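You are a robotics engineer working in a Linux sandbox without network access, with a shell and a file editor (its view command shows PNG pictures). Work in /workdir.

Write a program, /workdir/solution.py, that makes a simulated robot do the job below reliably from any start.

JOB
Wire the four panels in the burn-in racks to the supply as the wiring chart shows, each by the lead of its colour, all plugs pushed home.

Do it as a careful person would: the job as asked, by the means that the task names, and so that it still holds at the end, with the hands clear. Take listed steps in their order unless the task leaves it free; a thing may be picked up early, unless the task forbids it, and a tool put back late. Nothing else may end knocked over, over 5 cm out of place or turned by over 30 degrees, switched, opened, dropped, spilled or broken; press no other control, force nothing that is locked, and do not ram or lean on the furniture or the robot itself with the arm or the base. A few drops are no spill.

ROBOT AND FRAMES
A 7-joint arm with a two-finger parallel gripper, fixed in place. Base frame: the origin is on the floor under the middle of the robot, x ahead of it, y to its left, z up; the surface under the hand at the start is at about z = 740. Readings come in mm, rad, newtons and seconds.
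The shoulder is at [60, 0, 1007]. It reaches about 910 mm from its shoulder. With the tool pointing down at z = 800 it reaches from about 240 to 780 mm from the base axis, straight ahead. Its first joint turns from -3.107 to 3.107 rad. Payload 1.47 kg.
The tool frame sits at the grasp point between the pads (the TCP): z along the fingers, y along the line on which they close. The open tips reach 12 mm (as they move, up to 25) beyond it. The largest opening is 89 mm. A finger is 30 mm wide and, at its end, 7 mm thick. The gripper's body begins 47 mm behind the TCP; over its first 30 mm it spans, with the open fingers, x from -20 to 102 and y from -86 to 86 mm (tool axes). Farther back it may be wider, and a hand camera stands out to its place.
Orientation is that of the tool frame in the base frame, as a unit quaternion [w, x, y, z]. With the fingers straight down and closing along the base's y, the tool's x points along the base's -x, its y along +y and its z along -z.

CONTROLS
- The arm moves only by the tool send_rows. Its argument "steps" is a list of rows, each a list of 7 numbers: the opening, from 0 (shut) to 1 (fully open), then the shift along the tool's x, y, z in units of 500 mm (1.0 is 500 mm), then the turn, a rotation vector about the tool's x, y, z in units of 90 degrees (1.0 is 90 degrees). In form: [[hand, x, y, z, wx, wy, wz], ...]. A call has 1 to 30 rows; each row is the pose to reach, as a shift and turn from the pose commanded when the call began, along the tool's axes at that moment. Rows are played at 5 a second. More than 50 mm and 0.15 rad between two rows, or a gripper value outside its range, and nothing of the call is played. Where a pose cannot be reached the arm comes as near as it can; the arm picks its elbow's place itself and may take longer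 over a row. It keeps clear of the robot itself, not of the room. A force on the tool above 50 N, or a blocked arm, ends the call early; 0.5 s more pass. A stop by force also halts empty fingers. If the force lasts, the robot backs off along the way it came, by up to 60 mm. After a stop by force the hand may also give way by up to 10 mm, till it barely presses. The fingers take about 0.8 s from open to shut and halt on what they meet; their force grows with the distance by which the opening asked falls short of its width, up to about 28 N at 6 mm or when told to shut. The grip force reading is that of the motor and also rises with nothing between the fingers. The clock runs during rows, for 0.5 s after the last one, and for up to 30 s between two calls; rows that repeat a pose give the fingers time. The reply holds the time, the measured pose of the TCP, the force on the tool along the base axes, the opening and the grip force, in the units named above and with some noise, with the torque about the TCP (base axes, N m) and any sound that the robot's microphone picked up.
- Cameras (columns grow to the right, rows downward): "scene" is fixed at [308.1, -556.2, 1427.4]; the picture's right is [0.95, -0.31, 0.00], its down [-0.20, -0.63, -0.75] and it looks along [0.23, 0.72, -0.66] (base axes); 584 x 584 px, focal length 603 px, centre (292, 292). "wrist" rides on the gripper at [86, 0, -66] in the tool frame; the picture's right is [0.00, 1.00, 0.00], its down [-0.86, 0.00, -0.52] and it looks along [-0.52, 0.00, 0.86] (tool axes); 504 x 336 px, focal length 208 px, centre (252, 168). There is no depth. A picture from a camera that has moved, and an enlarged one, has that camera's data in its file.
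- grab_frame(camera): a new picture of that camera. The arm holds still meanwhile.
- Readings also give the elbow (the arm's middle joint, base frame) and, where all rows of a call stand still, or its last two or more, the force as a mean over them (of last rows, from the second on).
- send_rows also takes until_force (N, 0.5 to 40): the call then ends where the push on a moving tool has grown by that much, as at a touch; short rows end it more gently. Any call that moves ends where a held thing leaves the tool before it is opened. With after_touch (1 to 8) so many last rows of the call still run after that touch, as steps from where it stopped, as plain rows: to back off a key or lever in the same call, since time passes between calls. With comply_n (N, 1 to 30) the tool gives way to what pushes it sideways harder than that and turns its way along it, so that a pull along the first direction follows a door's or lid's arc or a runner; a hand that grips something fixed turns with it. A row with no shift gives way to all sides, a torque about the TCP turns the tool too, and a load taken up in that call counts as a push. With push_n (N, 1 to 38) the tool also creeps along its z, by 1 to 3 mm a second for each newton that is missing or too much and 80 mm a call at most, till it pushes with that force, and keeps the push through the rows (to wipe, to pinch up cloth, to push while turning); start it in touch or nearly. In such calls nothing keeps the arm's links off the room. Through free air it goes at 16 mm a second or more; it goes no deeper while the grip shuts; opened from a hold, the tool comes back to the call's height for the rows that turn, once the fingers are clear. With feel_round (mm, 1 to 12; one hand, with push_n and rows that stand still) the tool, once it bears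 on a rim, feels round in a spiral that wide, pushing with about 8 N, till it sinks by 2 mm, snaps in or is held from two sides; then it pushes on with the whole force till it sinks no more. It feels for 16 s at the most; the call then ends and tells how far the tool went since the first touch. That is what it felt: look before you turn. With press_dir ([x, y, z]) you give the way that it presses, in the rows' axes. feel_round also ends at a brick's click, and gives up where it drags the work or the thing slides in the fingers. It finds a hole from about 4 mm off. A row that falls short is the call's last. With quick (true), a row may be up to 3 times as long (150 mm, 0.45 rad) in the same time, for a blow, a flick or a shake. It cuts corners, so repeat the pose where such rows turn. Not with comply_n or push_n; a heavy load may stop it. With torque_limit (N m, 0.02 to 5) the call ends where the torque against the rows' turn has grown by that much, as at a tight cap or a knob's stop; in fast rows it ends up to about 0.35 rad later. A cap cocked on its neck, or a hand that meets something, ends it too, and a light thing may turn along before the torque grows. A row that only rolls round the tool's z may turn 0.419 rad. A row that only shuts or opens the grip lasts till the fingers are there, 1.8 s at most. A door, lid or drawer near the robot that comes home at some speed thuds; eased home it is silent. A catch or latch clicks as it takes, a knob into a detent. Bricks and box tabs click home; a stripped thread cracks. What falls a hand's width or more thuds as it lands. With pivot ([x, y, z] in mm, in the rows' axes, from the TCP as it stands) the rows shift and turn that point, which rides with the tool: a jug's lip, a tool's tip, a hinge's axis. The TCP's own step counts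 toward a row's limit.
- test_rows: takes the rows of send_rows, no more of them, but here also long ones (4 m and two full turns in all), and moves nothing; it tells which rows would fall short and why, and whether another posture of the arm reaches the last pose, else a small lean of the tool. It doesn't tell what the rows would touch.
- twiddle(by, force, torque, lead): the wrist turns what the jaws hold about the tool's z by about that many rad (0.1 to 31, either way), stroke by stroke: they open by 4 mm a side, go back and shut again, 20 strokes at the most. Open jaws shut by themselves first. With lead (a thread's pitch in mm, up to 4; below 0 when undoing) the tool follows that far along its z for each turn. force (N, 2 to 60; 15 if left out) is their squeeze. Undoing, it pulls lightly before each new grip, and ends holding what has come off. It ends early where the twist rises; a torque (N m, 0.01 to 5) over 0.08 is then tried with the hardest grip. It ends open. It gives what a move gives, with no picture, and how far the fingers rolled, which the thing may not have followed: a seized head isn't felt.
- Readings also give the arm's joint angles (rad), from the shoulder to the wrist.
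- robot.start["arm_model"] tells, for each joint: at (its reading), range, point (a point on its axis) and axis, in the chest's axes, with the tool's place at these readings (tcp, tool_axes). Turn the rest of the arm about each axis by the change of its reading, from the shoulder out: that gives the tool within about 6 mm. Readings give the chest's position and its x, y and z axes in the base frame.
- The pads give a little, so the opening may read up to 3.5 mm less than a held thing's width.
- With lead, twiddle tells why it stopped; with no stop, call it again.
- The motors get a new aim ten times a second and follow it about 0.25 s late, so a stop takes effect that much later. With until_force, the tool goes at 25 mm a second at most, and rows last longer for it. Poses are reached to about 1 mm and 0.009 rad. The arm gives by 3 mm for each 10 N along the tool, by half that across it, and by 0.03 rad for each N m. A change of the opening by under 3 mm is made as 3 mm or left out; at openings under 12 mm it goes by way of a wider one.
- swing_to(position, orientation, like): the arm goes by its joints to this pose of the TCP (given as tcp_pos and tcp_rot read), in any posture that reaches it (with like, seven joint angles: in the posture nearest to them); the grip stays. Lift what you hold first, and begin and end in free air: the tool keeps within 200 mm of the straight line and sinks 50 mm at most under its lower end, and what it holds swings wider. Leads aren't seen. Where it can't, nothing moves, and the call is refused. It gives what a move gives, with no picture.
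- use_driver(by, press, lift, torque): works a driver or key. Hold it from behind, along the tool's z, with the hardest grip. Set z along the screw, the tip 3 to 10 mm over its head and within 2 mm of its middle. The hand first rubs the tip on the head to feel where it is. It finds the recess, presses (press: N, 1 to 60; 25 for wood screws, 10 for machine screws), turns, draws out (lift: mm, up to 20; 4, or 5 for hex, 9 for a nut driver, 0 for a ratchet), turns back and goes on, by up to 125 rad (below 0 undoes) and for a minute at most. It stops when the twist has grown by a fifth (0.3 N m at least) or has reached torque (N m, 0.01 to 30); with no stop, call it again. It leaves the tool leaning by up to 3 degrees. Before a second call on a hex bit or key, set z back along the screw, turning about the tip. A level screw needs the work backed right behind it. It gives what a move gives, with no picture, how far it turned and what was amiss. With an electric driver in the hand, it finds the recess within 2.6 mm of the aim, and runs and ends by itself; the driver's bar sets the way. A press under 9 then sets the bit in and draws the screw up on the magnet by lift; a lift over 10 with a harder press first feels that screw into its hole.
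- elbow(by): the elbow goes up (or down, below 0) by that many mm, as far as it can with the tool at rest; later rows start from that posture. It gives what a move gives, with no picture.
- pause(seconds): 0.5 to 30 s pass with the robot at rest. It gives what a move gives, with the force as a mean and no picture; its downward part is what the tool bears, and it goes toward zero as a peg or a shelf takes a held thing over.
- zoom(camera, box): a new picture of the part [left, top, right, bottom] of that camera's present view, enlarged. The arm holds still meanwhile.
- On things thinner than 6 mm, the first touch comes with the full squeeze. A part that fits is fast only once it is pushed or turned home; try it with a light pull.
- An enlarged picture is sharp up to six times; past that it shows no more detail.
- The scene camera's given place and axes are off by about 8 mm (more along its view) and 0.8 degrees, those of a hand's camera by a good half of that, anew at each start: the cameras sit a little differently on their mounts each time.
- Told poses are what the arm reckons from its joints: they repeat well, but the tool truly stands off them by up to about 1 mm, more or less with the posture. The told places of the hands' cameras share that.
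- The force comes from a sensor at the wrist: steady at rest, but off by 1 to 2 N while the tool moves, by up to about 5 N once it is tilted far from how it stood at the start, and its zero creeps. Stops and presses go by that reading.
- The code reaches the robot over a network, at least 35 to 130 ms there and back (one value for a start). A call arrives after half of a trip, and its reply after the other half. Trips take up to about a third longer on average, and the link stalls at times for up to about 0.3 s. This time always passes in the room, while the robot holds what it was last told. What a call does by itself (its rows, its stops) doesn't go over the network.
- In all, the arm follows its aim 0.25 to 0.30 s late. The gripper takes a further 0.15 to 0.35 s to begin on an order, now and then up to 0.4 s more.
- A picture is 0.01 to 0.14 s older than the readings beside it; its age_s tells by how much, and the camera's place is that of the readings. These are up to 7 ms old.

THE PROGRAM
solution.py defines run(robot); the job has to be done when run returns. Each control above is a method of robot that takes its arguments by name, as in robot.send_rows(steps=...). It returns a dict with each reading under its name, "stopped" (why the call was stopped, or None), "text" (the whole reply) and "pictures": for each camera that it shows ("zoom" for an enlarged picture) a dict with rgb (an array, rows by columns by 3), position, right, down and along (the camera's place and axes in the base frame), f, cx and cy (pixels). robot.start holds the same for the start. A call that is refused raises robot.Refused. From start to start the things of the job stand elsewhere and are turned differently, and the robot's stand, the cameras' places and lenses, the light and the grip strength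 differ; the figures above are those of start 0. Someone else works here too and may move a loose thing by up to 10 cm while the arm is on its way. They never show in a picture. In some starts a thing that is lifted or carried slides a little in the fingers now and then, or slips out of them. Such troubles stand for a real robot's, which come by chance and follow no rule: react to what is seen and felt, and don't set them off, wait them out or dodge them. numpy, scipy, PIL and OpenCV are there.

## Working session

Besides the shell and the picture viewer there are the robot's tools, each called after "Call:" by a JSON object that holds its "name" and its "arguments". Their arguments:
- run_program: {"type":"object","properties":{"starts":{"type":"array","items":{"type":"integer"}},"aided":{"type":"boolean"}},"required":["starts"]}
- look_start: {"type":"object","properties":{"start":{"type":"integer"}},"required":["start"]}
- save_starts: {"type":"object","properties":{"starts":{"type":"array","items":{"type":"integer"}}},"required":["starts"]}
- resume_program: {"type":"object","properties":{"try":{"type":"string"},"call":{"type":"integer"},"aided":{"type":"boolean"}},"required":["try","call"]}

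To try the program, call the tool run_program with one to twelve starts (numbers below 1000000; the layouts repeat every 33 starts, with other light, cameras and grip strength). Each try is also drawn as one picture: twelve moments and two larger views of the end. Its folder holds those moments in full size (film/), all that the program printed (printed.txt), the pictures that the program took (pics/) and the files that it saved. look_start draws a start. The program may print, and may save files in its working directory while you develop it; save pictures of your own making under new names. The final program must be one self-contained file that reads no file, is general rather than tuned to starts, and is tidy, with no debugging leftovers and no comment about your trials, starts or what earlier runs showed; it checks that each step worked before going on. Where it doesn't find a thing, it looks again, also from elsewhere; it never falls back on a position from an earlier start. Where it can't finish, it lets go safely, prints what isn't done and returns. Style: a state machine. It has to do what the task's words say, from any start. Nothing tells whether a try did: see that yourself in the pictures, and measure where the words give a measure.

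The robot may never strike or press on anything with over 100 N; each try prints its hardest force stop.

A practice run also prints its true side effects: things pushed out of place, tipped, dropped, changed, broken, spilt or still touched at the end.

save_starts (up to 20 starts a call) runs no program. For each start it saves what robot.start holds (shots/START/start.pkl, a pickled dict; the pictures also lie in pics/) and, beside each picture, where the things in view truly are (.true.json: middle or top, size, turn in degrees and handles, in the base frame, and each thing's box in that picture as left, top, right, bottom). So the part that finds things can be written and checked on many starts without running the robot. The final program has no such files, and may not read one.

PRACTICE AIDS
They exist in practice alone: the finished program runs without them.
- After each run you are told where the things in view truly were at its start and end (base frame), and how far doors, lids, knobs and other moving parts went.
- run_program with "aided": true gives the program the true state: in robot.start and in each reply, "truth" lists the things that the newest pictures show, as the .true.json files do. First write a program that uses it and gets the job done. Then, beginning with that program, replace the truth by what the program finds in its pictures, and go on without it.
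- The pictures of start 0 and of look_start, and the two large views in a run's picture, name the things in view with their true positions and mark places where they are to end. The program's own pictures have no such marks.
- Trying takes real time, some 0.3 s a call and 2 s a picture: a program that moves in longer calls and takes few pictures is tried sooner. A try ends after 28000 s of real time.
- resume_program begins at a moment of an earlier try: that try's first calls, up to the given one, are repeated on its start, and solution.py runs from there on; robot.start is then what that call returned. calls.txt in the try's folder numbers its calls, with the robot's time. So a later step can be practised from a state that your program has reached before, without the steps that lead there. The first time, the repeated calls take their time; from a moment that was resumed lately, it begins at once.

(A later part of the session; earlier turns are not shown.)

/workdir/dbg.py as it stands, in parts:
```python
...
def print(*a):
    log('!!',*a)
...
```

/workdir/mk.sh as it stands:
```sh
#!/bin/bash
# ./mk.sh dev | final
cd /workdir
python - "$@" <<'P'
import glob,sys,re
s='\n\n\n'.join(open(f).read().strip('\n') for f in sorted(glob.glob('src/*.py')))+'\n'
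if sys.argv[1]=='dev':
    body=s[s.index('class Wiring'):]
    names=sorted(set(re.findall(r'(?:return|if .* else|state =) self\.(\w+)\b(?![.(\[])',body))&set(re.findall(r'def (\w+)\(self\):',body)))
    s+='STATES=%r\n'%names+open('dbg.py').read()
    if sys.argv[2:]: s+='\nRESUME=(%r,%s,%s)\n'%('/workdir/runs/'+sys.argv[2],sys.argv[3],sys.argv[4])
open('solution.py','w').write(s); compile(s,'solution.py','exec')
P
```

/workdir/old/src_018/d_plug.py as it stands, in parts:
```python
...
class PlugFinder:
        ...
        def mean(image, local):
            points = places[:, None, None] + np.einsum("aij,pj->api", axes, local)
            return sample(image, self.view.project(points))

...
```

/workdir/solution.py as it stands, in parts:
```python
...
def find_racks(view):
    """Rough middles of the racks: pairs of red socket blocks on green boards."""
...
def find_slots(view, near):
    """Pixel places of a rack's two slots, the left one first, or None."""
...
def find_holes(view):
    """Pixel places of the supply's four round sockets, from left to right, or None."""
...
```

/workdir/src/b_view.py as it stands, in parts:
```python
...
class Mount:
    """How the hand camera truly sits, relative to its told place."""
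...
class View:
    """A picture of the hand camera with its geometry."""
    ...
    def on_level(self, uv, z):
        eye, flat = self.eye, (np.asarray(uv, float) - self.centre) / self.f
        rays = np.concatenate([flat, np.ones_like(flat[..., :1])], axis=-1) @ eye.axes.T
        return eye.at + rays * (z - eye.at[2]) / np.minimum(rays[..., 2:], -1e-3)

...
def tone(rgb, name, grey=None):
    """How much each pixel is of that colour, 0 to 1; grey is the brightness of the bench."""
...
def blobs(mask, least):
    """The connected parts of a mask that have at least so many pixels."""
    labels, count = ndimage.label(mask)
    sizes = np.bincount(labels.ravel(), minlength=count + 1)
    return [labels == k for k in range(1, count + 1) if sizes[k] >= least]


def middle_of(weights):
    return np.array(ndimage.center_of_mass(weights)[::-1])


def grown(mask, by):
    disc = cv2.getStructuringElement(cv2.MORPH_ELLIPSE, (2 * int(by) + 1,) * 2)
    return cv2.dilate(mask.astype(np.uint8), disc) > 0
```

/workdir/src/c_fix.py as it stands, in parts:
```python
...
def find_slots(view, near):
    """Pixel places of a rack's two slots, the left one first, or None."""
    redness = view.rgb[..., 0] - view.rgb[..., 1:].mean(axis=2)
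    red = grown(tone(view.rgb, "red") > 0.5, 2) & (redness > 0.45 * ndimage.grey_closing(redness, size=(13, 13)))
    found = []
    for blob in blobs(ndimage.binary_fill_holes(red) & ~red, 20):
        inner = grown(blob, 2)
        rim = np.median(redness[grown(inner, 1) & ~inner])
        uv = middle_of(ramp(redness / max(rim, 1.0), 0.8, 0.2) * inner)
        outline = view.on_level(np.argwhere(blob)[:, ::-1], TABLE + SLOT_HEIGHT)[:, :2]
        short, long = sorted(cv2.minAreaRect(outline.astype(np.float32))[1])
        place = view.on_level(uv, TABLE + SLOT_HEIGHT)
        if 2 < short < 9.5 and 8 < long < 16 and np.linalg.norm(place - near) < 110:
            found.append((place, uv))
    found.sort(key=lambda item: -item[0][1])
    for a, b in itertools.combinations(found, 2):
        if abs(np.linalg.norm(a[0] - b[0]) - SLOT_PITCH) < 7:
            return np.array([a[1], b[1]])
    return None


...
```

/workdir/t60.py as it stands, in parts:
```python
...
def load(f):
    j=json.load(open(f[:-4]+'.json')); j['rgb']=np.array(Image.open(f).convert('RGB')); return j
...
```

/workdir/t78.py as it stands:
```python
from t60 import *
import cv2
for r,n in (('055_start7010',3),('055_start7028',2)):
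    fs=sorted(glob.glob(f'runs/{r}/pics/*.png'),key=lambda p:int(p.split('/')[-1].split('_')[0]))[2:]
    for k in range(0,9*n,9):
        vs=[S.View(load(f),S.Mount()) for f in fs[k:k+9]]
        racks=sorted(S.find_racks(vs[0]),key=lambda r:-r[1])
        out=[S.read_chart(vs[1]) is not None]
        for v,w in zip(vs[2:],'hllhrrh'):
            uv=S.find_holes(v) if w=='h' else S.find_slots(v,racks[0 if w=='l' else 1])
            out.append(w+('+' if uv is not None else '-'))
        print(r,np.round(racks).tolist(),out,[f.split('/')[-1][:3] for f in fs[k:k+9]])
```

View /workdir/runs/055_start7010/pics/011_zoom.png

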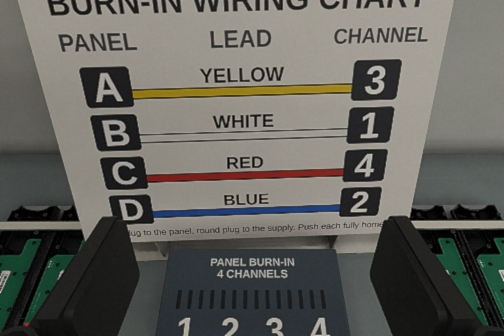

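View /workdir/runs/055_start7028/pics/026_zoom.png

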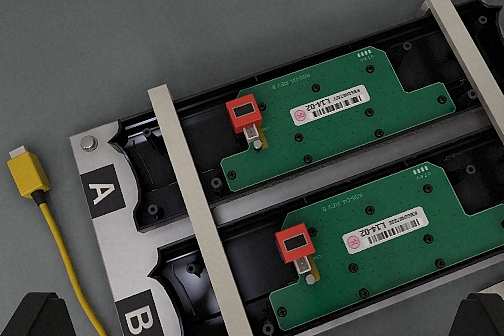

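```bash
cd /workdir && grep -n "def survey" -A95 solution.py | head -190; cat t62.py; cat t60.py | head -40
```

```text
1288:    def survey(self):
1289-        """Find the racks and the supply, read their labels and the chart, and list the tasks."""
1290-        arm, nudge = self.arm, self.surveys
1291-        self.surveys += 1
1292-        racks = self.sight_racks(nudge)
1293-        supply = (racks[0] + racks[1]) / 2 + [-31, -9, 10]
1294-        self.furnish([Pose(rack + 5 * UP, np.eye(3)) for rack in racks], Pose(supply, np.eye(3)))
1295-        chart = read_chart(arm.look(supply + [215, 0, 80], 420 + 20 * nudge, 0, 68 + 12 * (nudge % 2), 1.5))
1296-        sightings, lean = [], 6 * (nudge % 3)
1297-        left, right, holes = ([0, 1], racks[0]), ([2, 3], racks[1]), ([4, 5, 6, 7], supply)
1298-        for (numbers, place), far, yaw, tilt in (
1299-                (holes, 230, 0, 48 + lean), (left, 250, 70, 45 - lean), (left, 240, -115, lean - 20),
1300-                (holes, 240, -140, -12), (right, 250, -75, 45 - lean), (right, 240, 110, lean - 15),
1301-                (holes, 240, 140, -12)):
1302-            view = arm.look(place, far + 10 * nudge, yaw, tilt, 2, short=90 if yaw == 0 else 8 * nudge)
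1303-            uv = find_holes(view) if place is supply else find_slots(view, place)
1304-            if uv is not None:
1305-                sightings.append((view, numbers, uv))
1306-        if chart is None or any(sum(numbers[0] == first for _, numbers, _ in sightings) < 2 for first in (0, 2, 4)):
1307-            raise Trouble("the chart or some sockets could not be made out")
1308-        places, miss = triangulate(arm.mount, sightings, np.repeat([SLOT_HEIGHT, HOLE_HEIGHT], 4))
1309-        if miss > 0.7:
1310-            raise Trouble("the pictures of the sockets disagree")
1311-        self.list_tasks(chart, places, [view for view, _, _ in sightings])
1312-        return self.choose
1313-
1314-    def sight_racks(self, nudge):
1315-        """Rough places of the two racks, the left one first, looked for from several places over the bench."""
1316-        for side in (130, -130, 330, -330):
1317-            bench = np.array([560.0, side + 40 * (0, 1, -1)[nudge % 3], TABLE])
1318-            self.arm.go_to_one_of([camera_on(bench, 460 + 15 * nudge, 0, 38)])
1319-            racks = sorted(find_racks(self.arm.picture()), key=lambda rack: -rack[1])
1320-            if len(racks) == 2:
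1321-                return racks
1322-        raise Trouble("the two racks are not in sight")
1323-
1324-    def furnish(self, racks, supply):
1325-        self.arm.room = Room()
1326-        for rack in racks:
1327-            self.arm.room.add_rack(rack)
1328-        self.arm.room.add_supply(supply.shifted((TABLE - supply.at[2]) * UP))
1329-        self.supply = supply
1330-
1331-    def list_tasks(self, chart, places, views):
1332-        groups = [places[:2], places[2:4], places[4:]]
1333-        *racks, supply = [Pose(group.mean(axis=0), turn(UP, yaw_of(group[0] - group[-1]) - 90)) for group in groups]
1334-        self.furnish(racks, supply)
1335-        slots = [Pose(places[k], racks[k // 2].axes @ turn([0, 1, 0], 90) @ turn([1, 0, 0], 90)) for k in range(4)]
1336-        holes = [Pose(place, supply.axes) for place in places[4:]]
1337-        panels = assign([np.max([label_scores(view, place + rack.axes @ [-98, -15, -32], -18 * rack.axes[:, 1],
1338-                                              14 * rack.axes[:, 0], "ABCD") for view in views], axis=0)
1339-                         for place, rack in zip(places, np.repeat(racks, 2))], "ABCD")
1340-        channels = assign([np.max([label_scores(view, hole.at + 28 * UP, -16 * hole.axes[:, 1], 14 * UP, "1234", True)
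1341-                                   for view in views], axis=0) for hole in holes], "1234")
1342-        if not panels or not channels:
1343-            raise Trouble("the labels could not be read")
1344-        print("chart:", ", ".join(" ".join(row) for row in chart))
1345-        rounds, flats = [], {}
1346-        for panel, colour, channel in chart:
1347-            near = Task(f"{colour} lead to channel {channel}", colour, "round", holes[channels.index(channel)])
1348-            far = Task(f"{colour} lead to panel {panel}", colour, "flat", slots[panels.index(panel)], other_end=near)
1349-            near.other_end = flats[panels.index(panel)] = far
1350-            rounds.append(near)
1351-        flats[1].after, flats[2].after = flats[0], flats[3]
1352-        rounds.sort(key=lambda task: -np.linalg.norm(task.socket.at - task.other_end.socket.at))
1353-        self.tasks = rounds + [flats[k] for k in (0, 1, 3, 2)]
1354-
1355-    # -- finding a plug
1356-
1357-    def choose(self):
1358-        """The supply's ends first; in each rack the outer panel first, as the hand leans over the inner one."""
1359-        waiting = [task for task in self.tasks if not task.done and task.failures < MOST_FAILURES]
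1360-        if not waiting or self.arm.heard("pop"):
1361-            return self.inspect if self.inspections < MOST_INSPECTIONS else self.withdraw
1362-        waiting = [task for task in waiting if task.kind == waiting[0].kind and task.after not in waiting]
1363-        self.task = task = min(waiting, key=lambda task: task.put_off)
1364-        return self.regrasp if task.at_socket else self.locate if task.seen else self.search
1365-
1366-    def overviews(self):
1367-        """Pictures of the bench from above, beginning where the plug was last known to be."""
1368-        arm, middle, known = self.arm, self.supply.at[1], self.task.last_place
1369-        spots = [(500, middle + side) for side in (0, 230, -230)]
1370-        spots += [(x, middle + side) for x, sides in ((620, (-160, 160)), (480, (-420, 420))) for side in sides]
1371-        if known is not None:
1372-            spots.insert(0, (np.clip(known[0], 470, 560), known[1]))
1373-        for x, y in spots:
1374-            spot = np.array([x, y + 12 * (self.task.failures % 3), TABLE])
1375-            if self.task.within_reach(spot, 200):
1376-                arm.go_to_one_of(camera_on(spot - [90, 0, 0], far, 0, tilt)
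1377-                                 for far in (400, 350) for tilt in (25, 10, 40, -5))
1378-                yield arm.picture(spot, 1.6)
1379-
1380-    def search(self):
1381-        """Look over the bench, noting every plug that is still to be wired; failing that, note where the lead ends."""
1382-        task, sightings = self.task, []
1383-        for view in self.overviews():
from t60 import *
import pickle,cv2,collections,sys
C=pickle.load(open('survey.pkl','rb'))
def pert(p,c,rng):
    blur,r,b,gain,noise=c
    x=p['rgb'].astype(np.float32)
    if blur: x=cv2.GaussianBlur(x,(0,0),blur)
    x=x*gain*np.array([r,1,b],np.float32)+noise*rng.normal(size=x.shape).astype(np.float32)
    return dict(p,rgb=np.clip(x,0,255).round().astype(np.uint8))
CONDS={'none':(0,1,1,1,0),'blur warm':(0.8,1.07,0.92,0.85,0),'blur cool':(0.8,0.92,1.07,0.85,0),'bright':(0.4,1,1,1.3,1),'dark noisy':(0.3,1,1,0.7,3),'worse':(1.2,1.1,0.88,0.8,1.5),'worse cool':(1.2,0.9,1.1,1.15,1.5)}
NOM=np.array([[686,485,775.5],[686,403,775.5],[686,-125,775.5],[686,-207,775.5],[655,202,780],[655,154,780],[655,106,780],[655,58,780]])
class R: pass
def survey(ps):
    m=S.Mount(); vs=[S.View(p,m) for p in ps]; bad=[]
    racks=sorted(S.find_racks(vs[0]),key=lambda r:-r[1])
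    if len(racks)!=2: return ['racks'],None
    ch=S.read_chart(vs[1])
    if ch!=[('A','yellow','3'),('B','white','1'),('C','red','4'),('D','blue','2')]: bad.append('chart' if ch is None else 'WRONGCHART')
    sg=[]
    for k,(v,w) in enumerate(zip(vs[2:],'hllhrrh')):
        uv=S.find_holes(v) if w=='h' else S.find_slots(v,racks[0 if w=='l' else 1])
        if uv is None: bad.append(w+str(k))
        else: sg.append((v,{'h':[4,5,6,7],'l':[0,1],'r':[2,3]}[w],uv))
    if any(sum(n[0]==f for _,n,_ in sg)<2 for f in (0,2,4)): return bad+['FAIL'],None
    pl,miss=S.triangulate(m,sg,np.repeat([S.SLOT_HEIGHT,S.HOLE_HEIGHT],4))
    if miss>0.6: bad.append('miss')
    W=S.Wiring.__new__(S.Wiring); W.arm=R()
    try:
        W.list_tasks([('A','yellow','3'),('B','white','1'),('C','red','4'),('D','blue','2')],pl,[v for v,_,_ in sg])
        for t in W.tasks:
            k='ABCD1234'.index(t.name[-1])
            if np.linalg.norm(t.socket.at-pl[k])>1: bad.append('WRONGLABEL')
    except S.Trouble: bad.append('labels')
    e=pl-NOM; e-=np.round(e.mean(0)/50)*50
    return bad,e
if __name__=='__main__':
    S.print=lambda *a:None
    np.set_printoptions(precision=2,suppress=True,linewidth=200)
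    for name in sys.argv[1:] or CONDS:
        rng=np.random.default_rng(0); cnt=collections.defaultdict(list); E=[]
        for s,(d,ps) in sorted(C.items()):
            bad,e=survey([pert(p,CONDS[name],rng) for p in ps])
            for b in bad: cnt[b].append(s)
            if e is not None: E.append(e)
        E=np.array(E)
        print(name,{k:(len(v),v[:6]) for k,v in cnt.items()})
        print('   slots mean',E[:,:4].mean((0,1)),'sd',E[:,:4].std(0).mean(0),'A',E[:,0].mean(0),'D',E[:,3].mean(0),'holes mean',E[:,4:].mean((0,1)),'sd',E[:,4:].std(0).mean(0),flush=True)
import sys,glob,json,numpy as np
from PIL import Image
import importlib.util
spec=importlib.util.spec_from_file_location('S','solution.py'); S=importlib.util.module_from_spec(spec); sys.modules['S']=S; spec.loader.exec_module(S)
def load(f):
    j=json.load(open(f[:-4]+'.json')); j['rgb']=np.array(Image.open(f).convert('RGB')); return j
if __name__=='__main__':
    fs=sorted(glob.glob('runs/047_start20/pics/*.png'))[2:]
    for k in range(0,len(fs),9):
        vs=[S.View(load(f),S.Mount()) for f in fs[k:k+9]]
        racks=sorted(S.find_racks(vs[0]),key=lambda r:-r[1])
        out=[S.read_chart(vs[1]) is not None]
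        for v,w in zip(vs[2:],'hllhrrh'):
            uv=S.find_holes(v) if w=='h' else S.find_slots(v,racks[0 if w=='l' else 1])
            out.append(w+('+' if uv is not None else '-'))
        print(np.round(racks).tolist(),out)
    import cv2
    ims=[cv2.resize(cv2.imread(f),(504,336)) for f in fs[:9]]
    cv2.imwrite('v/a.png',np.vstack([np.hstack(ims[k:k+3]) for k in (0,3,6)]))
```

```bash
cd /workdir && cat > t79.py <<'E'
from t60 import *
import cv2
from scipy import ndimage
for f in ('runs/055_start7028/pics/026_zoom.png','runs/055_start7028/pics/049_zoom.png'):
    view=S.View(load(f),S.Mount())
    redness = view.rgb[..., 0] - view.rgb[..., 1:].mean(axis=2)
    t=S.tone(view.rgb, "red") > 0.5
    red = S.grown(t, 2) & (redness > 0.45 * ndimage.grey_closing(redness, size=(13, 13)))
    for blob in S.blobs(ndimage.binary_fill_holes(red) & ~red, 20):
        outline = view.on_level(np.argwhere(blob)[:, ::-1], S.TABLE + S.SLOT_HEIGHT)[:, :2]
        print(f[-12:],S.middle_of(blob).round(),blob.sum(),sorted(cv2.minAreaRect(outline.astype(np.float32))[1]))
    ys,xs=np.nonzero(t)
    im=np.hstack([view.rgb.astype(np.uint8),np.dstack([red*255]*3).astype(np.uint8)])
    cv2.imwrite('/tmp/s_'+f[-12:],cv2.resize(im[...,::-1],None,fx=1.6,fy=1.6,interpolation=cv2.INTER_NEAREST))
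a=cv2.imread('/tmp/s_026_zoom.png');b=cv2.imread('/tmp/s_049_zoom.png')
cv2.imwrite('/tmp/s.png',np.vstack([a,b]))
E
python3 t79.py
```

```text
026_zoom.png [243. 110.] 228 [6.972415447235107, 12.946924209594727]
026_zoom.png [295. 242.] 289 [7.01609468460083, 12.88428783416748]
049_zoom.png [311. 112.] 314 [7.211241722106934, 13.363299369812012]
049_zoom.png [251. 216.] 141 [7.253704071044922, 13.23029613494873]
```

```bash
cd /workdir && cat > t80.py <<'E'
from t60 import *
for f,uvs in (('runs/055_start7028/pics/026_zoom.png',[[243,110],[295,242]]),('runs/055_start7028/pics/049_zoom.png',[[311,112],[251,216]])):
    view=S.View(load(f),S.Mount())
    p=view.on_level(np.array(uvs,float),S.TABLE+S.SLOT_HEIGHT)
    print(p.round(1),np.linalg.norm(p[0]-p[1]))
E
python3 t80.py; python3 t78.py; cat runs/055_start7028/printed.txt | head -30; sed -n '/^class Arm/,/^class /p' solution.py | grep -n "def look" -A26
```

```text
[[686.  428.2 775.5]
 [686.4 343.2 775.5]] 84.94964255447367
[[ 692.7 -179.9  775.5]
 [ 693.5 -269.4  775.5]] 89.56433089219796
055_start7010 [[688.0, 441.0, 770.0], [690.0, -165.0, 770.0]] [False, 'h+', 'l+', 'l+', 'h+', 'r+', 'r+', 'h+'] ['006', '011', '014', '024', '031', '036', '040', '048', '052']
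055_start7010 [[689.0, 442.0, 770.0], [690.0, -166.0, 770.0]] [False, 'h+', 'l+', 'l+', 'h+', 'r+', 'r+', 'h+'] ['058', '063', '069', '077', '084', '089', '093', '100', '105']
055_start7010 [[688.0, 441.0, 770.0], [689.0, -165.0, 770.0]] [True, 'h+', 'l+', 'l+', 'h+', 'r+', 'r+', 'h+'] ['110', '114', '119', '126', '133', '137', '141', '148', '152']
055_start7028 [[678.0, 394.0, 770.0], [680.0, -231.0, 770.0]] [True, 'h+', 'l+', 'l-', 'h+', 'r+', 'r-', 'h+'] ['006', '009', '016', '026', '033', '038', '042', '049', '054']
055_start7028 [[678.0, 393.0, 770.0], [680.0, -232.0, 770.0]] [True, 'h+', 'l+', 'l+', 'h+', 'r+', 'r+', 'h+'] ['060', '065', '071', '079', '086', '091', '094', '102', '106']
survey: the chart or some sockets could not be made out
chart: A yellow 3, B white 1, C red 4, D blue 2
tow: no free piece of the lead is in sight
242:    def look(self, point, distance, yaw, tilt, zoom, short=0.0):
243-        """A picture of the point, with the camera aimed that far short of it."""
244-        self.go_to_one_of(camera_on(point - short * heading(yaw), distance + more, yaw, tilt + lean)
245-                          for lean in (0, -10, 10) for more in (0, 30, 60))
246-        return self.picture(point, zoom)
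247-
248-
249-# ---------------------------------------------------------------- planning a grip
250-
251-TIP_GAP, SOCKET_GAP = 0.8, 2.6
252-LEAD_LENGTH = 540.0
253-PINCH_OPENING = 16.0
254-
255-
256-@dataclass(eq=False)
257-class Task:
```

```bash
cd /workdir && cat > t81.py <<'E'
from t60 import *
import pickle,cv2,itertools
from scipy import ndimage
C=pickle.load(open('survey.pkl','rb'))
sets={s:ps for s,(d,ps) in C.items()}
for d in sorted(glob.glob('runs/05[345]_start*')):
    fs=sorted(glob.glob(d+'/pics/*.png'),key=lambda p:int(p.split('/')[-1].split('_')[0]))[2:11]
    if len(fs)==9: sets[d[5:]]=[load(f) for f in fs]
print(len(sets))
rows=[];gaps=[]
for s,ps in sets.items():
    vs=[S.View(p,S.Mount()) for p in ps]
    view=vs[1]
    value = view.rgb.max(axis=2)
    dark = value < 0.5 * np.percentile(value, 85)
    solid = ndimage.binary_opening(ndimage.binary_fill_holes(dark), np.ones((19, 19)))
    t=[];fing=[]
    for blob in S.blobs(solid,400):
        x,y,w,h=cv2.boundingRect(blob.astype(np.uint8))
        sur=S.grown(blob,6)&~S.grown(blob,3)
        if 0.7<w/h<1.7 and 0.7*w*h<blob.sum()<4500 and dark[sur].mean()<0.25: t.append((x,y,x+w,y+h))
    t=np.array(t)
    if len(t): rows.append((s,len(t),t[:,1].min(),t[:,3].max(),t[:,0].min(),t[:,2].max()))
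    racks=sorted(S.find_racks(vs[0]),key=lambda r:-r[1])
    if len(racks)!=2: continue
    old=S.SLOT_PITCH
    g=[]
    for v,w in zip(vs[2:],'hllhrrh'):
        if w=='h':
            uv=S.find_holes(v)
            g.append(np.nan if uv is None else np.linalg.norm(np.diff(v.on_level(uv[[0,3]],S.TABLE+40),axis=0))/3)
            continue
        r=np.nan
        for p in (82,88,76):
            S.SLOT_PITCH=p
            uv=S.find_slots(v,racks[0 if w=='l' else 1])
            if uv is not None:
                r=np.linalg.norm(np.diff(v.on_level(uv,S.TABLE+35.5),axis=0));break
        S.SLOT_PITCH=old
        g.append(r)
    gaps.append(g)
np.set_printoptions(precision=1,suppress=True,linewidth=200)
R=np.array([r[1:] for r in rows]); print('tiles n,top,bottom,left,right  min',R.min(0),'mean',R.mean(0),'max',R.max(0))
print([r for r in rows if r[1]!=8])
G=np.array(gaps); print('min',np.nanmin(G,0),'\nmean',np.nanmean(G,0),'\nsd',np.nanstd(G,0),'\nmax',np.nanmax(G,0),'\nnan',np.isnan(G).sum(0))
E
python3 t81.py; grep -n "MOST_SURVEYS\|surveys" solution.py
```

```text
90
tiles n,top,bottom,left,right  min [  7  51 206   0 395] mean [  8.1  58.5 218.3  89.5 412. ] max [  9  66 232 110 465]
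[(5, 9, np.int64(63), np.int64(228), np.int64(46), np.int64(422)), (13, 9, np.int64(57), np.int64(222), np.int64(15), np.int64(415)), (14, 9, np.int64(60), np.int64(218), np.int64(0), np.int64(395)), (6, 9, np.int64(61), np.int64(223), np.int64(9), np.int64(412)), (46, 9, np.int64(56), np.int64(223), np.int64(20), np.int64(413)), (136, 9, np.int64(53), np.int64(219), np.int64(0), np.int64(409)), (140, 9, np.int64(59), np.int64(222), np.int64(96), np.int64(465)), (143, 9, np.int64(56), np.int64(214), np.int64(44), np.int64(409)), (145, 9, np.int64(56), np.int64(222), np.int64(13), np.int64(411)), ('055_start7010', 7, np.int64(60), np.int64(216), np.int64(83), np.int64(399)), ('055_start7025', 9, np.int64(61), np.int64(216), np.int64(18), np.int64(405))]
min [45.5 77.9 76.5 45.2 78.  77.4 45.5] 
mean [48.1 82.  81.8 48.  82.1 81.8 48. ] 
sd [1.2 1.9 2.7 1.4 1.9 2.5 1.4] 
max [51.7 87.8 89.9 52.  88.  89.4 51.9] 
nan [0 0 0 0 0 0 0]
1262:MOST_SURVEYS, MOST_FAILURES, MOST_INSPECTIONS = 6, 24, 8
1275:        self.surveys = self.inspections = self.troubles_holding = 0
1290:        arm, nudge = self.arm, self.surveys
1291:        self.surveys += 1
1671:            return self.survey if self.surveys < MOST_SURVEYS else self.finish
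```

```bash
cd /workdir && grep -n "SLOT_PITCH) < 7" src/*; grep -n "215, 0, 80" src/* && sed -i 's/- SLOT_PITCH) < 7:/- SLOT_PITCH) < 11:/' src/c_fix.py && sed -i 's/supply + \[215, 0, 80\]/supply + [215, 0, 50]/' src/h_job.py && ./mk.sh final && diff solution.py old/solution_final_055.py; python3 t78.py; timeout 400 python3 t62.py none worse
```

```text
src/c_fix.py:43:        if abs(np.linalg.norm(a[0] - b[0]) - SLOT_PITCH) < 7:
src/h_job.py:36:        chart = read_chart(arm.look(supply + [215, 0, 80], 420 + 20 * nudge, 0, 68 + 12 * (nudge % 2), 1.5))
226c226
<         if abs(np.linalg.norm(a[0] - b[0]) - SLOT_PITCH) < 11:
---
>         if abs(np.linalg.norm(a[0] - b[0]) - SLOT_PITCH) < 7:
1295c1295
<         chart = read_chart(arm.look(supply + [215, 0, 50], 420 + 20 * nudge, 0, 68 + 12 * (nudge % 2), 1.5))
---
>         chart = read_chart(arm.look(supply + [215, 0, 80], 420 + 20 * nudge, 0, 68 + 12 * (nudge % 2), 1.5))
055_start7010 [[688.0, 441.0, 770.0], [690.0, -165.0, 770.0]] [False, 'h+', 'l+', 'l+', 'h+', 'r+', 'r+', 'h+'] ['006', '011', '014', '024', '031', '036', '040', '048', '052']
055_start7010 [[689.0, 442.0, 770.0], [690.0, -166.0, 770.0]] [False, 'h+', 'l+', 'l+', 'h+', 'r+', 'r+', 'h+'] ['058', '063', '069', '077', '084', '089', '093', '100', '105']
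055_start7010 [[688.0, 441.0, 770.0], [689.0, -165.0, 770.0]] [True, 'h+', 'l+', 'l+', 'h+', 'r+', 'r+', 'h+'] ['110', '114', '119', '126', '133', '137', '141', '148', '152']
055_start7028 [[678.0, 394.0, 770.0], [680.0, -231.0, 770.0]] [True, 'h+', 'l+', 'l+', 'h+', 'r+', 'r+', 'h+'] ['006', '009', '016', '026', '033', '038', '042', '049', '054']
055_start7028 [[678.0, 393.0, 770.0], [680.0, -232.0, 770.0]] [True, 'h+', 'l+', 'l+', 'h+', 'r+', 'r+', 'h+'] ['060', '065', '071', '079', '086', '091', '094', '102', '106']
none {}
   slots mean [-0.59  0.42 -0.02] sd [0.85 0.97 0.2 ] A [-0.65  0.32 -0.06] D [-0.51  0.49 -0.05] holes mean [ 0.21  0.02 -0.12] sd [0.79 0.93 0.47]
worse {'chart': (2, [20, 146])}
   slots mean [-0.58  0.42 -0.02] sd [0.85 0.97 0.2 ] A [-0.63  0.33 -0.06] D [-0.51  0.49 -0.05] holes mean [ 0.18  0.03 -0.08] sd [0.79 0.93 0.46]
```

Call:
{"name": "run_program", "arguments": {"starts": [8019,8021,8023,8026,8029,8032,8035,8038,8041,8044]}}

```text
start 8019: the program ran to its end; ended at 595 s after 449 calls; force stops 0; side effects: none; picture: runs/056_start8019/film.png
truly, at the start (base frame, mm): red test lead middle [572.0, 33.0, 742.0]; flat red plug middle [533.0, -225.0, 746.0], turned -122.0 degrees; round red plug middle [609.0, 292.0, 746.0], turned -7.0 degrees; yellow test lead middle [483.0, 270.0, 742.0]; flat yellow plug middle [524.0, 527.0, 746.0], turned -150.0 degrees; round yellow plug middle [442.0, 11.0, 746.0], turned -7.0 degrees; blue test lead middle [481.0, 99.0, 742.0]; flat blue plug middle [430.0, -157.0, 746.0], turned -135.0 degrees; round blue plug middle [532.0, 356.0, 746.0], turned -10.0 degrees; white test lead middle [595.0, 208.0, 743.0]; flat white plug middle [567.0, 464.0, 746.0],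 turned 15.0 degrees; round white plug middle [677.0, -38.0, 746.0], turned -160.0 degrees
truly, at the end (base frame, mm): red test lead middle [606.0, 31.0, 793.0]; flat red plug middle [685.0, -125.0, 789.0], turned 90.0 degrees; round red plug middle [642.0, 58.0, 780.0], turned -89.0 degrees; yellow test lead middle [607.0, 292.0, 804.0]; flat yellow plug middle [685.0, 485.0, 789.0], turned 90.0 degrees; round yellow plug middle [642.0, 106.0, 780.0], turned 92.0 degrees; blue test lead middle [607.0, -16.0, 794.0]; flat blue plug middle [685.0, -206.0, 789.0], turned 89.0 degrees; round blue plug middle [642.0, 154.0, 780.0], turned -91.0 degrees; white test lead middle [590.0, 251.0, 790.0]; flat white plug middle [684.0, 404.0, 790.0], turned -90.0 degrees; round white plug middle [642.0, 202.0, 780.0], turned -85.0 degrees
chart: A yellow 3, B white 1, C red 4, D blue 2

start 8021: the program ran to its end; ended at 564 s after 434 calls; force stops 0; side effects: none; picture: runs/056_start8021/film.png
truly, at the start (base frame, mm): red test lead middle [439.0, 38.0, 742.0]; flat red plug middle [447.0, -223.0, 746.0], turned -104.0 degrees; round red plug middle [430.0, 300.0, 746.0], turned 4.0 degrees; yellow test lead middle [474.0, 180.0, 742.0]; flat yellow plug middle [462.0, 439.0, 746.0], turned -102.0 degrees; round yellow plug middle [497.0, -79.0, 746.0], turned 5.0 degrees; blue test lead middle [538.0, 97.0, 743.0]; flat blue plug middle [518.0, -155.0, 746.0], turned -82.0 degrees; round blue plug middle [542.0, 344.0, 746.0], turned 12.0 degrees; white test lead middle [554.0, 182.0, 742.0]; flat white plug middle [550.0, 443.0, 746.0], turned -103.0 degrees; round white plug middle [559.0, -80.0, 746.0], turned 3.0 degrees
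truly, at the end (base frame, mm): red test lead middle [623.0, -97.0, 781.0]; flat red plug middle [685.0, -175.0, 790.0], turned 90.0 degrees; round red plug middle [642.0, 8.0, 780.0], turned -81.0 degrees; yellow test lead middle [604.0, 249.0, 794.0]; flat yellow plug middle [685.0, 435.0, 789.0], turned 90.0 degrees; round yellow plug middle [642.0, 56.0, 780.0], turned 93.0 degrees; blue test lead middle [617.0, -59.0, 776.0]; flat blue plug middle [685.0, -255.0, 790.0], turned 91.0 degrees; round blue plug middle [642.0, 104.0, 780.0], turned -80.0 degrees; white test lead middle [590.0, 207.0, 783.0]; flat white plug middle [685.0, 353.0, 789.0], turned 90.0 degrees; round white plug middle [642.0, 152.0, 780.0], turned 89.0 degrees
chart: A yellow 3, B white 1, C red 4, D blue 2

start 8023: the program ran to its end; ended at 747 s after 575 calls; force stops 0; side effects: none; picture: runs/056_start8023/film.png
truly, at the start (base frame, mm): red test lead middle [494.0, -10.0, 743.0]; flat red plug middle [543.0, -266.0, 746.0], turned 102.0 degrees; round red plug middle [454.0, 247.0, 746.0], turned 0.0 degrees; yellow test lead middle [479.0, 66.0, 742.0]; flat yellow plug middle [494.0, 326.0, 746.0], turned -115.0 degrees; round yellow plug middle [471.0, -195.0, 746.0], turned -1.0 degrees; blue test lead middle [520.0, 163.0, 744.0]; flat blue plug middle [550.0, -95.0, 747.0], turned 12.0 degrees; round blue plug middle [517.0, 425.0, 746.0], turned -179.0 degrees; white test lead middle [575.0, 216.0, 742.0]; flat white plug middle [565.0, 476.0, 746.0], turned -116.0 degrees; round white plug middle [585.0, -46.0, 746.0], turned 4.0 degrees
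truly, at the end (base frame, mm): red test lead middle [589.0, 16.0, 798.0]; flat red plug middle [685.0, -125.0, 789.0], turned 89.0 degrees; round red plug middle [642.0, 59.0, 780.0], turned -88.0 degrees; yellow test lead middle [608.0, 294.0, 784.0]; flat yellow plug middle [684.0, 486.0, 790.0], turned 89.0 degrees; round yellow plug middle [642.0, 106.0, 779.0], turned 119.0 degrees; blue test lead middle [602.0, -13.0, 791.0]; flat blue plug middle [685.0, -207.0, 789.0], turned 89.0 degrees; round blue plug middle [642.0, 154.0, 780.0], turned 89.0 degrees; white test lead middle [602.0, 248.0, 790.0]; flat white plug middle [685.0, 403.0, 789.0], turned -91.0 degrees; round white plug middle [642.0, 202.0, 780.0], turned -91.0 degrees
chart: A yellow 3, B white 1, C red 4, D blue 2
insert: the plug did not snap in

start 8026: the program ran to its end; ended at 625 s after 460 calls; force stops 0; side effects: none; picture: runs/056_start8026/film.png
truly, at the start (base frame, mm): red test lead middle [477.0, 47.0, 743.0]; flat red plug middle [466.0, -212.0, 746.0], turned -120.0 degrees; round red plug middle [460.0, 307.0, 746.0], turned -11.0 degrees; yellow test lead middle [468.0, 235.0, 742.0]; flat yellow plug middle [525.0, 487.0, 746.0], turned -117.0 degrees; round yellow plug middle [410.0, -17.0, 746.0], turned -9.0 degrees; blue test lead middle [560.0, 36.0, 742.0]; flat blue plug middle [534.0, -223.0, 746.0], turned -100.0 degrees; round blue plug middle [587.0, 297.0, 746.0], turned -4.0 degrees; white test lead middle [539.0, 156.0, 743.0]; flat white plug middle [525.0, 416.0, 746.0], turned -115.0 degrees; round white plug middle [554.0, -106.0, 747.0], turned -29.0 degrees
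truly, at the end (base frame, mm): red test lead middle [590.0, 20.0, 803.0]; flat red plug middle [685.0, -125.0, 789.0], turned 89.0 degrees; round red plug middle [642.0, 58.0, 780.0], turned -85.0 degrees; yellow test lead middle [603.0, 292.0, 802.0]; flat yellow plug middle [685.0, 485.0, 789.0], turned 91.0 degrees; round yellow plug middle [642.0, 106.0, 780.0], turned 93.0 degrees; blue test lead middle [598.0, -25.0, 794.0]; flat blue plug middle [685.0, -207.0, 789.0], turned 89.0 degrees; round blue plug middle [642.0, 154.0, 780.0], turned -84.0 degrees; white test lead middle [591.0, 250.0, 794.0]; flat white plug middle [685.0, 403.0, 789.0], turned 91.0 degrees; round white plug middle [642.0, 202.0, 780.0], turned 85.0 degrees
chart: A yellow 3, B white 1, C red 4, D blue 2

start 8029: the program ran to its end; ended at 675 s after 514 calls; force stops 0; side effects: none; picture: runs/056_start8029/film.png
truly, at the start (base frame, mm): red test lead middle [434.0, 170.0, 742.0]; flat red plug middle [451.0, -90.0, 746.0], turned -102.0 degrees; round red plug middle [416.0, 432.0, 746.0], turned 6.0 degrees; yellow test lead middle [532.0, 227.0, 744.0]; flat yellow plug middle [483.0, 483.0, 746.0], turned -127.0 degrees; round yellow plug middle [581.0, -29.0, 746.0], turned -4.0 degrees; blue test lead middle [559.0, 47.0, 742.0]; flat blue plug middle [534.0, -211.0, 746.0], turned -104.0 degrees; round blue plug middle [582.0, 307.0, 746.0], turned -4.0 degrees; white test lead middle [536.0, 162.0, 743.0]; flat white plug middle [538.0, 422.0, 746.0], turned -60.0 degrees; round white plug middle [556.0, -94.0, 746.0], turned -7.0 degrees
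truly, at the end (base frame, mm): red test lead middle [568.0, -68.0, 785.0]; flat red plug middle [685.0, -125.0, 789.0], turned 89.0 degrees; round red plug middle [642.0, 58.0, 780.0], turned -86.0 degrees; yellow test lead middle [601.0, 305.0, 792.0]; flat yellow plug middle [685.0, 485.0, 789.0], turned 90.0 degrees; round yellow plug middle [642.0, 106.0, 780.0], turned 92.0 degrees; blue test lead middle [596.0, -37.0, 785.0]; flat blue plug middle [685.0, -207.0, 789.0], turned 89.0 degrees; round blue plug middle [642.0, 154.0, 780.0], turned -86.0 degrees; white test lead middle [572.0, 313.0, 787.0]; flat white plug middle [686.0, 403.0, 789.0], turned 90.0 degrees; round white plug middle [642.0, 202.0, 780.0], turned -91.0 degrees
chart: A yellow 3, B white 1, C red 4, D blue 2

start 8032: the program ran to its end; ended at 938 s after 672 calls; force stops 0; side effects: none; picture: runs/056_start8032/film.png
truly, at the start (base frame, mm): red test lead middle [455.0, 160.0, 742.0]; flat red plug middle [454.0, -101.0, 746.0], turned -104.0 degrees; round red plug middle [423.0, 415.0, 746.0], turned 35.0 degrees; yellow test lead middle [494.0, 229.0, 743.0]; flat yellow plug middle [458.0, 485.0, 746.0], turned -91.0 degrees; round yellow plug middle [594.0, -3.0, 746.0], turned 18.0 degrees; blue test lead middle [494.0, 99.0, 743.0]; flat blue plug middle [493.0, -160.0, 746.0], turned -145.0 degrees; round blue plug middle [446.0, 353.0, 746.0], turned 4.0 degrees; white test lead middle [546.0, 29.0, 742.0]; flat white plug middle [567.0, 288.0, 746.0], turned -117.0 degrees; round white plug middle [523.0, -233.0, 746.0], turned -6.0 degrees
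truly, at the end (base frame, mm): red test lead middle [568.0, -66.0, 794.0]; flat red plug middle [685.0, -125.0, 789.0], turned 89.0 degrees; round red plug middle [642.0, 58.0, 780.0], turned -92.0 degrees; yellow test lead middle [604.0, 300.0, 793.0]; flat yellow plug middle [685.0, 485.0, 789.0], turned 91.0 degrees; round yellow plug middle [642.0, 106.0, 780.0], turned 104.0 degrees; blue test lead middle [612.0, -9.0, 792.0]; flat blue plug middle [685.0, -206.0, 789.0], turned 90.0 degrees; round blue plug middle [642.0, 154.0, 780.0], turned -90.0 degrees; white test lead middle [587.0, 260.0, 782.0]; flat white plug middle [685.0, 403.0, 789.0], turned -90.0 degrees; round white plug middle [642.0, 202.0, 780.0], turned 77.0 degrees
chart: A yellow 3, B white 1, C red 4, D blue 2

start 8035: the program ran to its end; ended at 788 s after 567 calls; force stops 0; side effects: none; picture: runs/056_start8035/film.png
truly, at the start (base frame, mm): red test lead middle [467.0, 59.0, 742.0]; flat red plug middle [474.0, -202.0, 746.0], turned -104.0 degrees; round red plug middle [460.0, 321.0, 746.0], turned 3.0 degrees; yellow test lead middle [506.0, 167.0, 742.0]; flat yellow plug middle [510.0, 428.0, 746.0], turned -144.0 degrees; round yellow plug middle [503.0, -95.0, 746.0], turned 1.0 degrees; blue test lead middle [574.0, -3.0, 743.0]; flat blue plug middle [511.0, -255.0, 746.0], turned -160.0 degrees; round blue plug middle [631.0, 253.0, 746.0], turned -5.0 degrees; white test lead middle [574.0, 240.0, 742.0]; flat white plug middle [556.0, 500.0, 746.0], turned -110.0 degrees; round white plug middle [594.0, -21.0, 746.0], turned 4.0 degrees
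truly, at the end (base frame, mm): red test lead middle [569.0, -68.0, 786.0]; flat red plug middle [685.0, -125.0, 789.0], turned 89.0 degrees; round red plug middle [642.0, 58.0, 780.0], turned -88.0 degrees; yellow test lead middle [608.0, 304.0, 777.0]; flat yellow plug middle [686.0, 485.0, 789.0], turned 90.0 degrees; round yellow plug middle [642.0, 106.0, 780.0], turned 97.0 degrees; blue test lead middle [616.0, -32.0, 778.0]; flat blue plug middle [685.0, -207.0, 789.0], turned 90.0 degrees; round blue plug middle [642.0, 154.0, 780.0], turned 75.0 degrees; white test lead middle [632.0, 302.0, 770.0]; flat white plug middle [685.0, 403.0, 789.0], turned 90.0 degrees; round white plug middle [642.0, 202.0, 780.0], turned 88.0 degrees
chart: A yellow 3, B white 1, C red 4, D blue 2
locate: the plug there is the lead's other end

start 8038: the program ran to its end; ended at 686 s after 517 calls; force stops 0; side effects: none; picture: runs/056_start8038/film.png
truly, at the start (base frame, mm): red test lead middle [446.0, 52.0, 742.0]; flat red plug middle [428.0, -208.0, 746.0], turned -134.0 degrees; round red plug middle [428.0, 310.0, 746.0], turned 21.0 degrees; yellow test lead middle [480.0, 183.0, 742.0]; flat yellow plug middle [475.0, 444.0, 746.0], turned -113.0 degrees; round yellow plug middle [486.0, -79.0, 746.0], turned 3.0 degrees; blue test lead middle [539.0, 30.0, 743.0]; flat blue plug middle [500.0, -228.0, 746.0], turned -152.0 degrees; round blue plug middle [579.0, 289.0, 747.0], turned -44.0 degrees; white test lead middle [564.0, 264.0, 742.0]; flat white plug middle [532.0, 523.0, 746.0], turned -102.0 degrees; round white plug middle [596.0, 4.0, 746.0], turned 9.0 degrees
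truly, at the end (base frame, mm): red test lead middle [567.0, -67.0, 791.0]; flat red plug middle [685.0, -125.0, 789.0], turned 90.0 degrees; round red plug middle [642.0, 58.0, 780.0], turned -87.0 degrees; yellow test lead middle [607.0, 307.0, 788.0]; flat yellow plug middle [685.0, 485.0, 789.0], turned 91.0 degrees; round yellow plug middle [642.0, 106.0, 780.0], turned 91.0 degrees; blue test lead middle [602.0, -19.0, 791.0]; flat blue plug middle [685.0, -207.0, 789.0], turned 89.0 degrees; round blue plug middle [642.0, 154.0, 780.0], turned -78.0 degrees; white test lead middle [605.0, 248.0, 790.0]; flat white plug middle [685.0, 403.0, 789.0], turned 90.0 degrees; round white plug middle [642.0, 202.0, 779.0], turned -96.0 degrees
chart: A yellow 3, B white 1, C red 4, D blue 2

start 8041: the program ran to its end; ended at 768 s after 565 calls; force stops 0; side effects: none; picture: runs/056_start8041/film.png
truly, at the start (base frame, mm): red test lead middle [582.0, 14.0, 742.0]; flat red plug middle [535.0, -242.0, 746.0], turned 112.0 degrees; round red plug middle [627.0, 272.0, 746.0], turned -8.0 degrees; yellow test lead middle [477.0, 197.0, 742.0]; flat yellow plug middle [513.0, 455.0, 746.0], turned -151.0 degrees; round yellow plug middle [441.0, -63.0, 746.0], turned -7.0 degrees; blue test lead middle [489.0, 59.0, 742.0]; flat blue plug middle [471.0, -201.0, 746.0], turned -130.0 degrees; round blue plug middle [508.0, 321.0, 746.0], turned -3.0 degrees; white test lead middle [561.0, 170.0, 742.0]; flat white plug middle [566.0, 431.0, 746.0], turned 130.0 degrees; round white plug middle [529.0, -88.0, 746.0], turned -17.0 degrees
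truly, at the end (base frame, mm): red test lead middle [591.0, 9.0, 793.0]; flat red plug middle [685.0, -125.0, 789.0], turned 89.0 degrees; round red plug middle [642.0, 58.0, 780.0], turned -91.0 degrees; yellow test lead middle [611.0, 292.0, 803.0]; flat yellow plug middle [685.0, 485.0, 789.0], turned 91.0 degrees; round yellow plug middle [642.0, 106.0, 780.0], turned 102.0 degrees; blue test lead middle [596.0, -37.0, 797.0]; flat blue plug middle [685.0, -207.0, 789.0], turned 90.0 degrees; round blue plug middle [642.0, 153.0, 780.0], turned -75.0 degrees; white test lead middle [600.0, 241.0, 799.0]; flat white plug middle [685.0, 403.0, 789.0], turned 90.0 degrees; round white plug middle [642.0, 201.0, 780.0], turned 93.0 degrees
chart: A yellow 3, B white 1, C red 4, D blue 2

start 8044: the program ran to its end; ended at 647 s after 491 calls; force stops 0; side effects: none; picture: runs/056_start8044/film.png
truly, at the start (base frame, mm): red test lead middle [507.0, -9.0, 742.0]; flat red plug middle [541.0, -267.0, 746.0], turned -96.0 degrees; round red plug middle [474.0, 252.0, 746.0], turned 8.0 degrees; yellow test lead middle [533.0, 253.0, 743.0]; flat yellow plug middle [479.0, 508.0, 746.0], turned 107.0 degrees; round yellow plug middle [585.0, -4.0, 746.0], turned 14.0 degrees; blue test lead middle [474.0, 140.0, 742.0]; flat blue plug middle [487.0, -121.0, 746.0], turned -122.0 degrees; round blue plug middle [462.0, 402.0, 746.0], turned 4.0 degrees; white test lead middle [543.0, 110.0, 742.0]; flat white plug middle [538.0, 369.0, 746.0], turned -112.0 degrees; round white plug middle [548.0, -151.0, 746.0], turned 3.0 degrees
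truly, at the end (base frame, mm): red test lead middle [578.0, -78.0, 781.0]; flat red plug middle [685.0, -125.0, 789.0], turned 90.0 degrees; round red plug middle [642.0, 58.0, 780.0], turned -71.0 degrees; yellow test lead middle [603.0, 306.0, 787.0]; flat yellow plug middle [686.0, 485.0, 789.0], turned 90.0 degrees; round yellow plug middle [642.0, 106.0, 780.0], turned 95.0 degrees; blue test lead middle [617.0, -22.0, 778.0]; flat blue plug middle [685.0, -207.0, 789.0], turned 90.0 degrees; round blue plug middle [642.0, 154.0, 780.0], turned -86.0 degrees; white test lead middle [593.0, 253.0, 780.0]; flat white plug middle [686.0, 403.0, 789.0], turned -90.0 degrees; round white plug middle [642.0, 202.0, 780.0], turned 128.0 degrees
chart: A yellow 3, B white 1, C red 4, D blue 2
```

```bash
cd /workdir && cp solution.py old/solution_final_056.py && rm -rf old/src_056 && cp -r src old/src_056; ls runs/056_start8032 runs/056_start8032/film | head -40; head -c 900 runs/056_start8032/calls.txt; echo; for d in runs/056_start*; do echo $d $(grep -ci "thud" $d/calls.txt) $(grep -ci "pop" $d/calls.txt) $(grep -ci "left the\|slip" $d/calls.txt) "|" $(tr '\n' ';' < $d/printed.txt | cut -c45-); done
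```

```text
runs/056_start8032:
calls.txt
film
film.png
pics
printed.txt
solution.py

runs/056_start8032/film:
00_0s.png
01_34s.png
02_70s.png
03_103s.png
04_155s.png
05_219s.png
06_305s.png
07_429s.png
08_592s.png
09_694s.png
10_811s.png
11_938s.png
1 2.0 s swing_to
2 4.1 s swing_to
3 6.0 s swing_to
4 7.1 s pause
5 7.2 s grab_frame
6 9.3 s swing_to
7 11.1 s swing_to
8 12.2 s pause
9 12.3 s zoom
10 13.8 s swing_to
11 14.9 s pause
12 15.0 s zoom
13 16.6 s swing_to
14 18.1 s swing_to
15 20.0 s swing_to
16 22.0 s swing_to
17 23.8 s swing_to
18 24.7 s swing_to
19 25.8 s pause
20 25.9 s zoom
21 28.0 s swing_to
22 29.9 s swing_to
23 32.0 s swing_to
24 34.0 s swing_to
25 35.1 s pause
26 35.2 s zoom
27 37.3 s swing_to
28 38.5 s swing_to
29 39.6 s pause
30 39.7 s zoom
31 41.9 s swing_to
32 43.0 s pause
33 43.1 s zoom
34 45.9 s swing_to
35 47.8 s swing_to
36 49.7 s swing_to
37 51.6 s swing_to
38 52.8 s pause
39 52.9 s zoom
40 54.8 s swing_to
41 55.9 s swing_to
42 57.0 s pause
43 57.1 s zoom
44 59.9 s swing_to
45 61.7 s swing_to
46 63.4 s swing_to
47 64.5 s pause
48 64.6 s zoom
49 64.8 s zoom
50 65.1 s zoom
51 65.5 s zoom
52 65.8 s zoom
53 66.2
runs/056_start8019 0 0 0 | e 2;
runs/056_start8021 0 0 0 | e 2;
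runs/056_start8023 0 0 0 | e 2;insert: the plug did not snap in;
runs/056_start8026 0 0 0 | e 2;
runs/056_start8029 0 0 0 | e 2;
runs/056_start8032 0 0 0 | e 2;
runs/056_start8035 0 0 0 | e 2;locate: the plug there is the lead's other end;
runs/056_start8038 0 0 0 | e 2;
runs/056_start8041 0 0 0 | e 2;
runs/056_start8044 0 0 0 | e 2;
```

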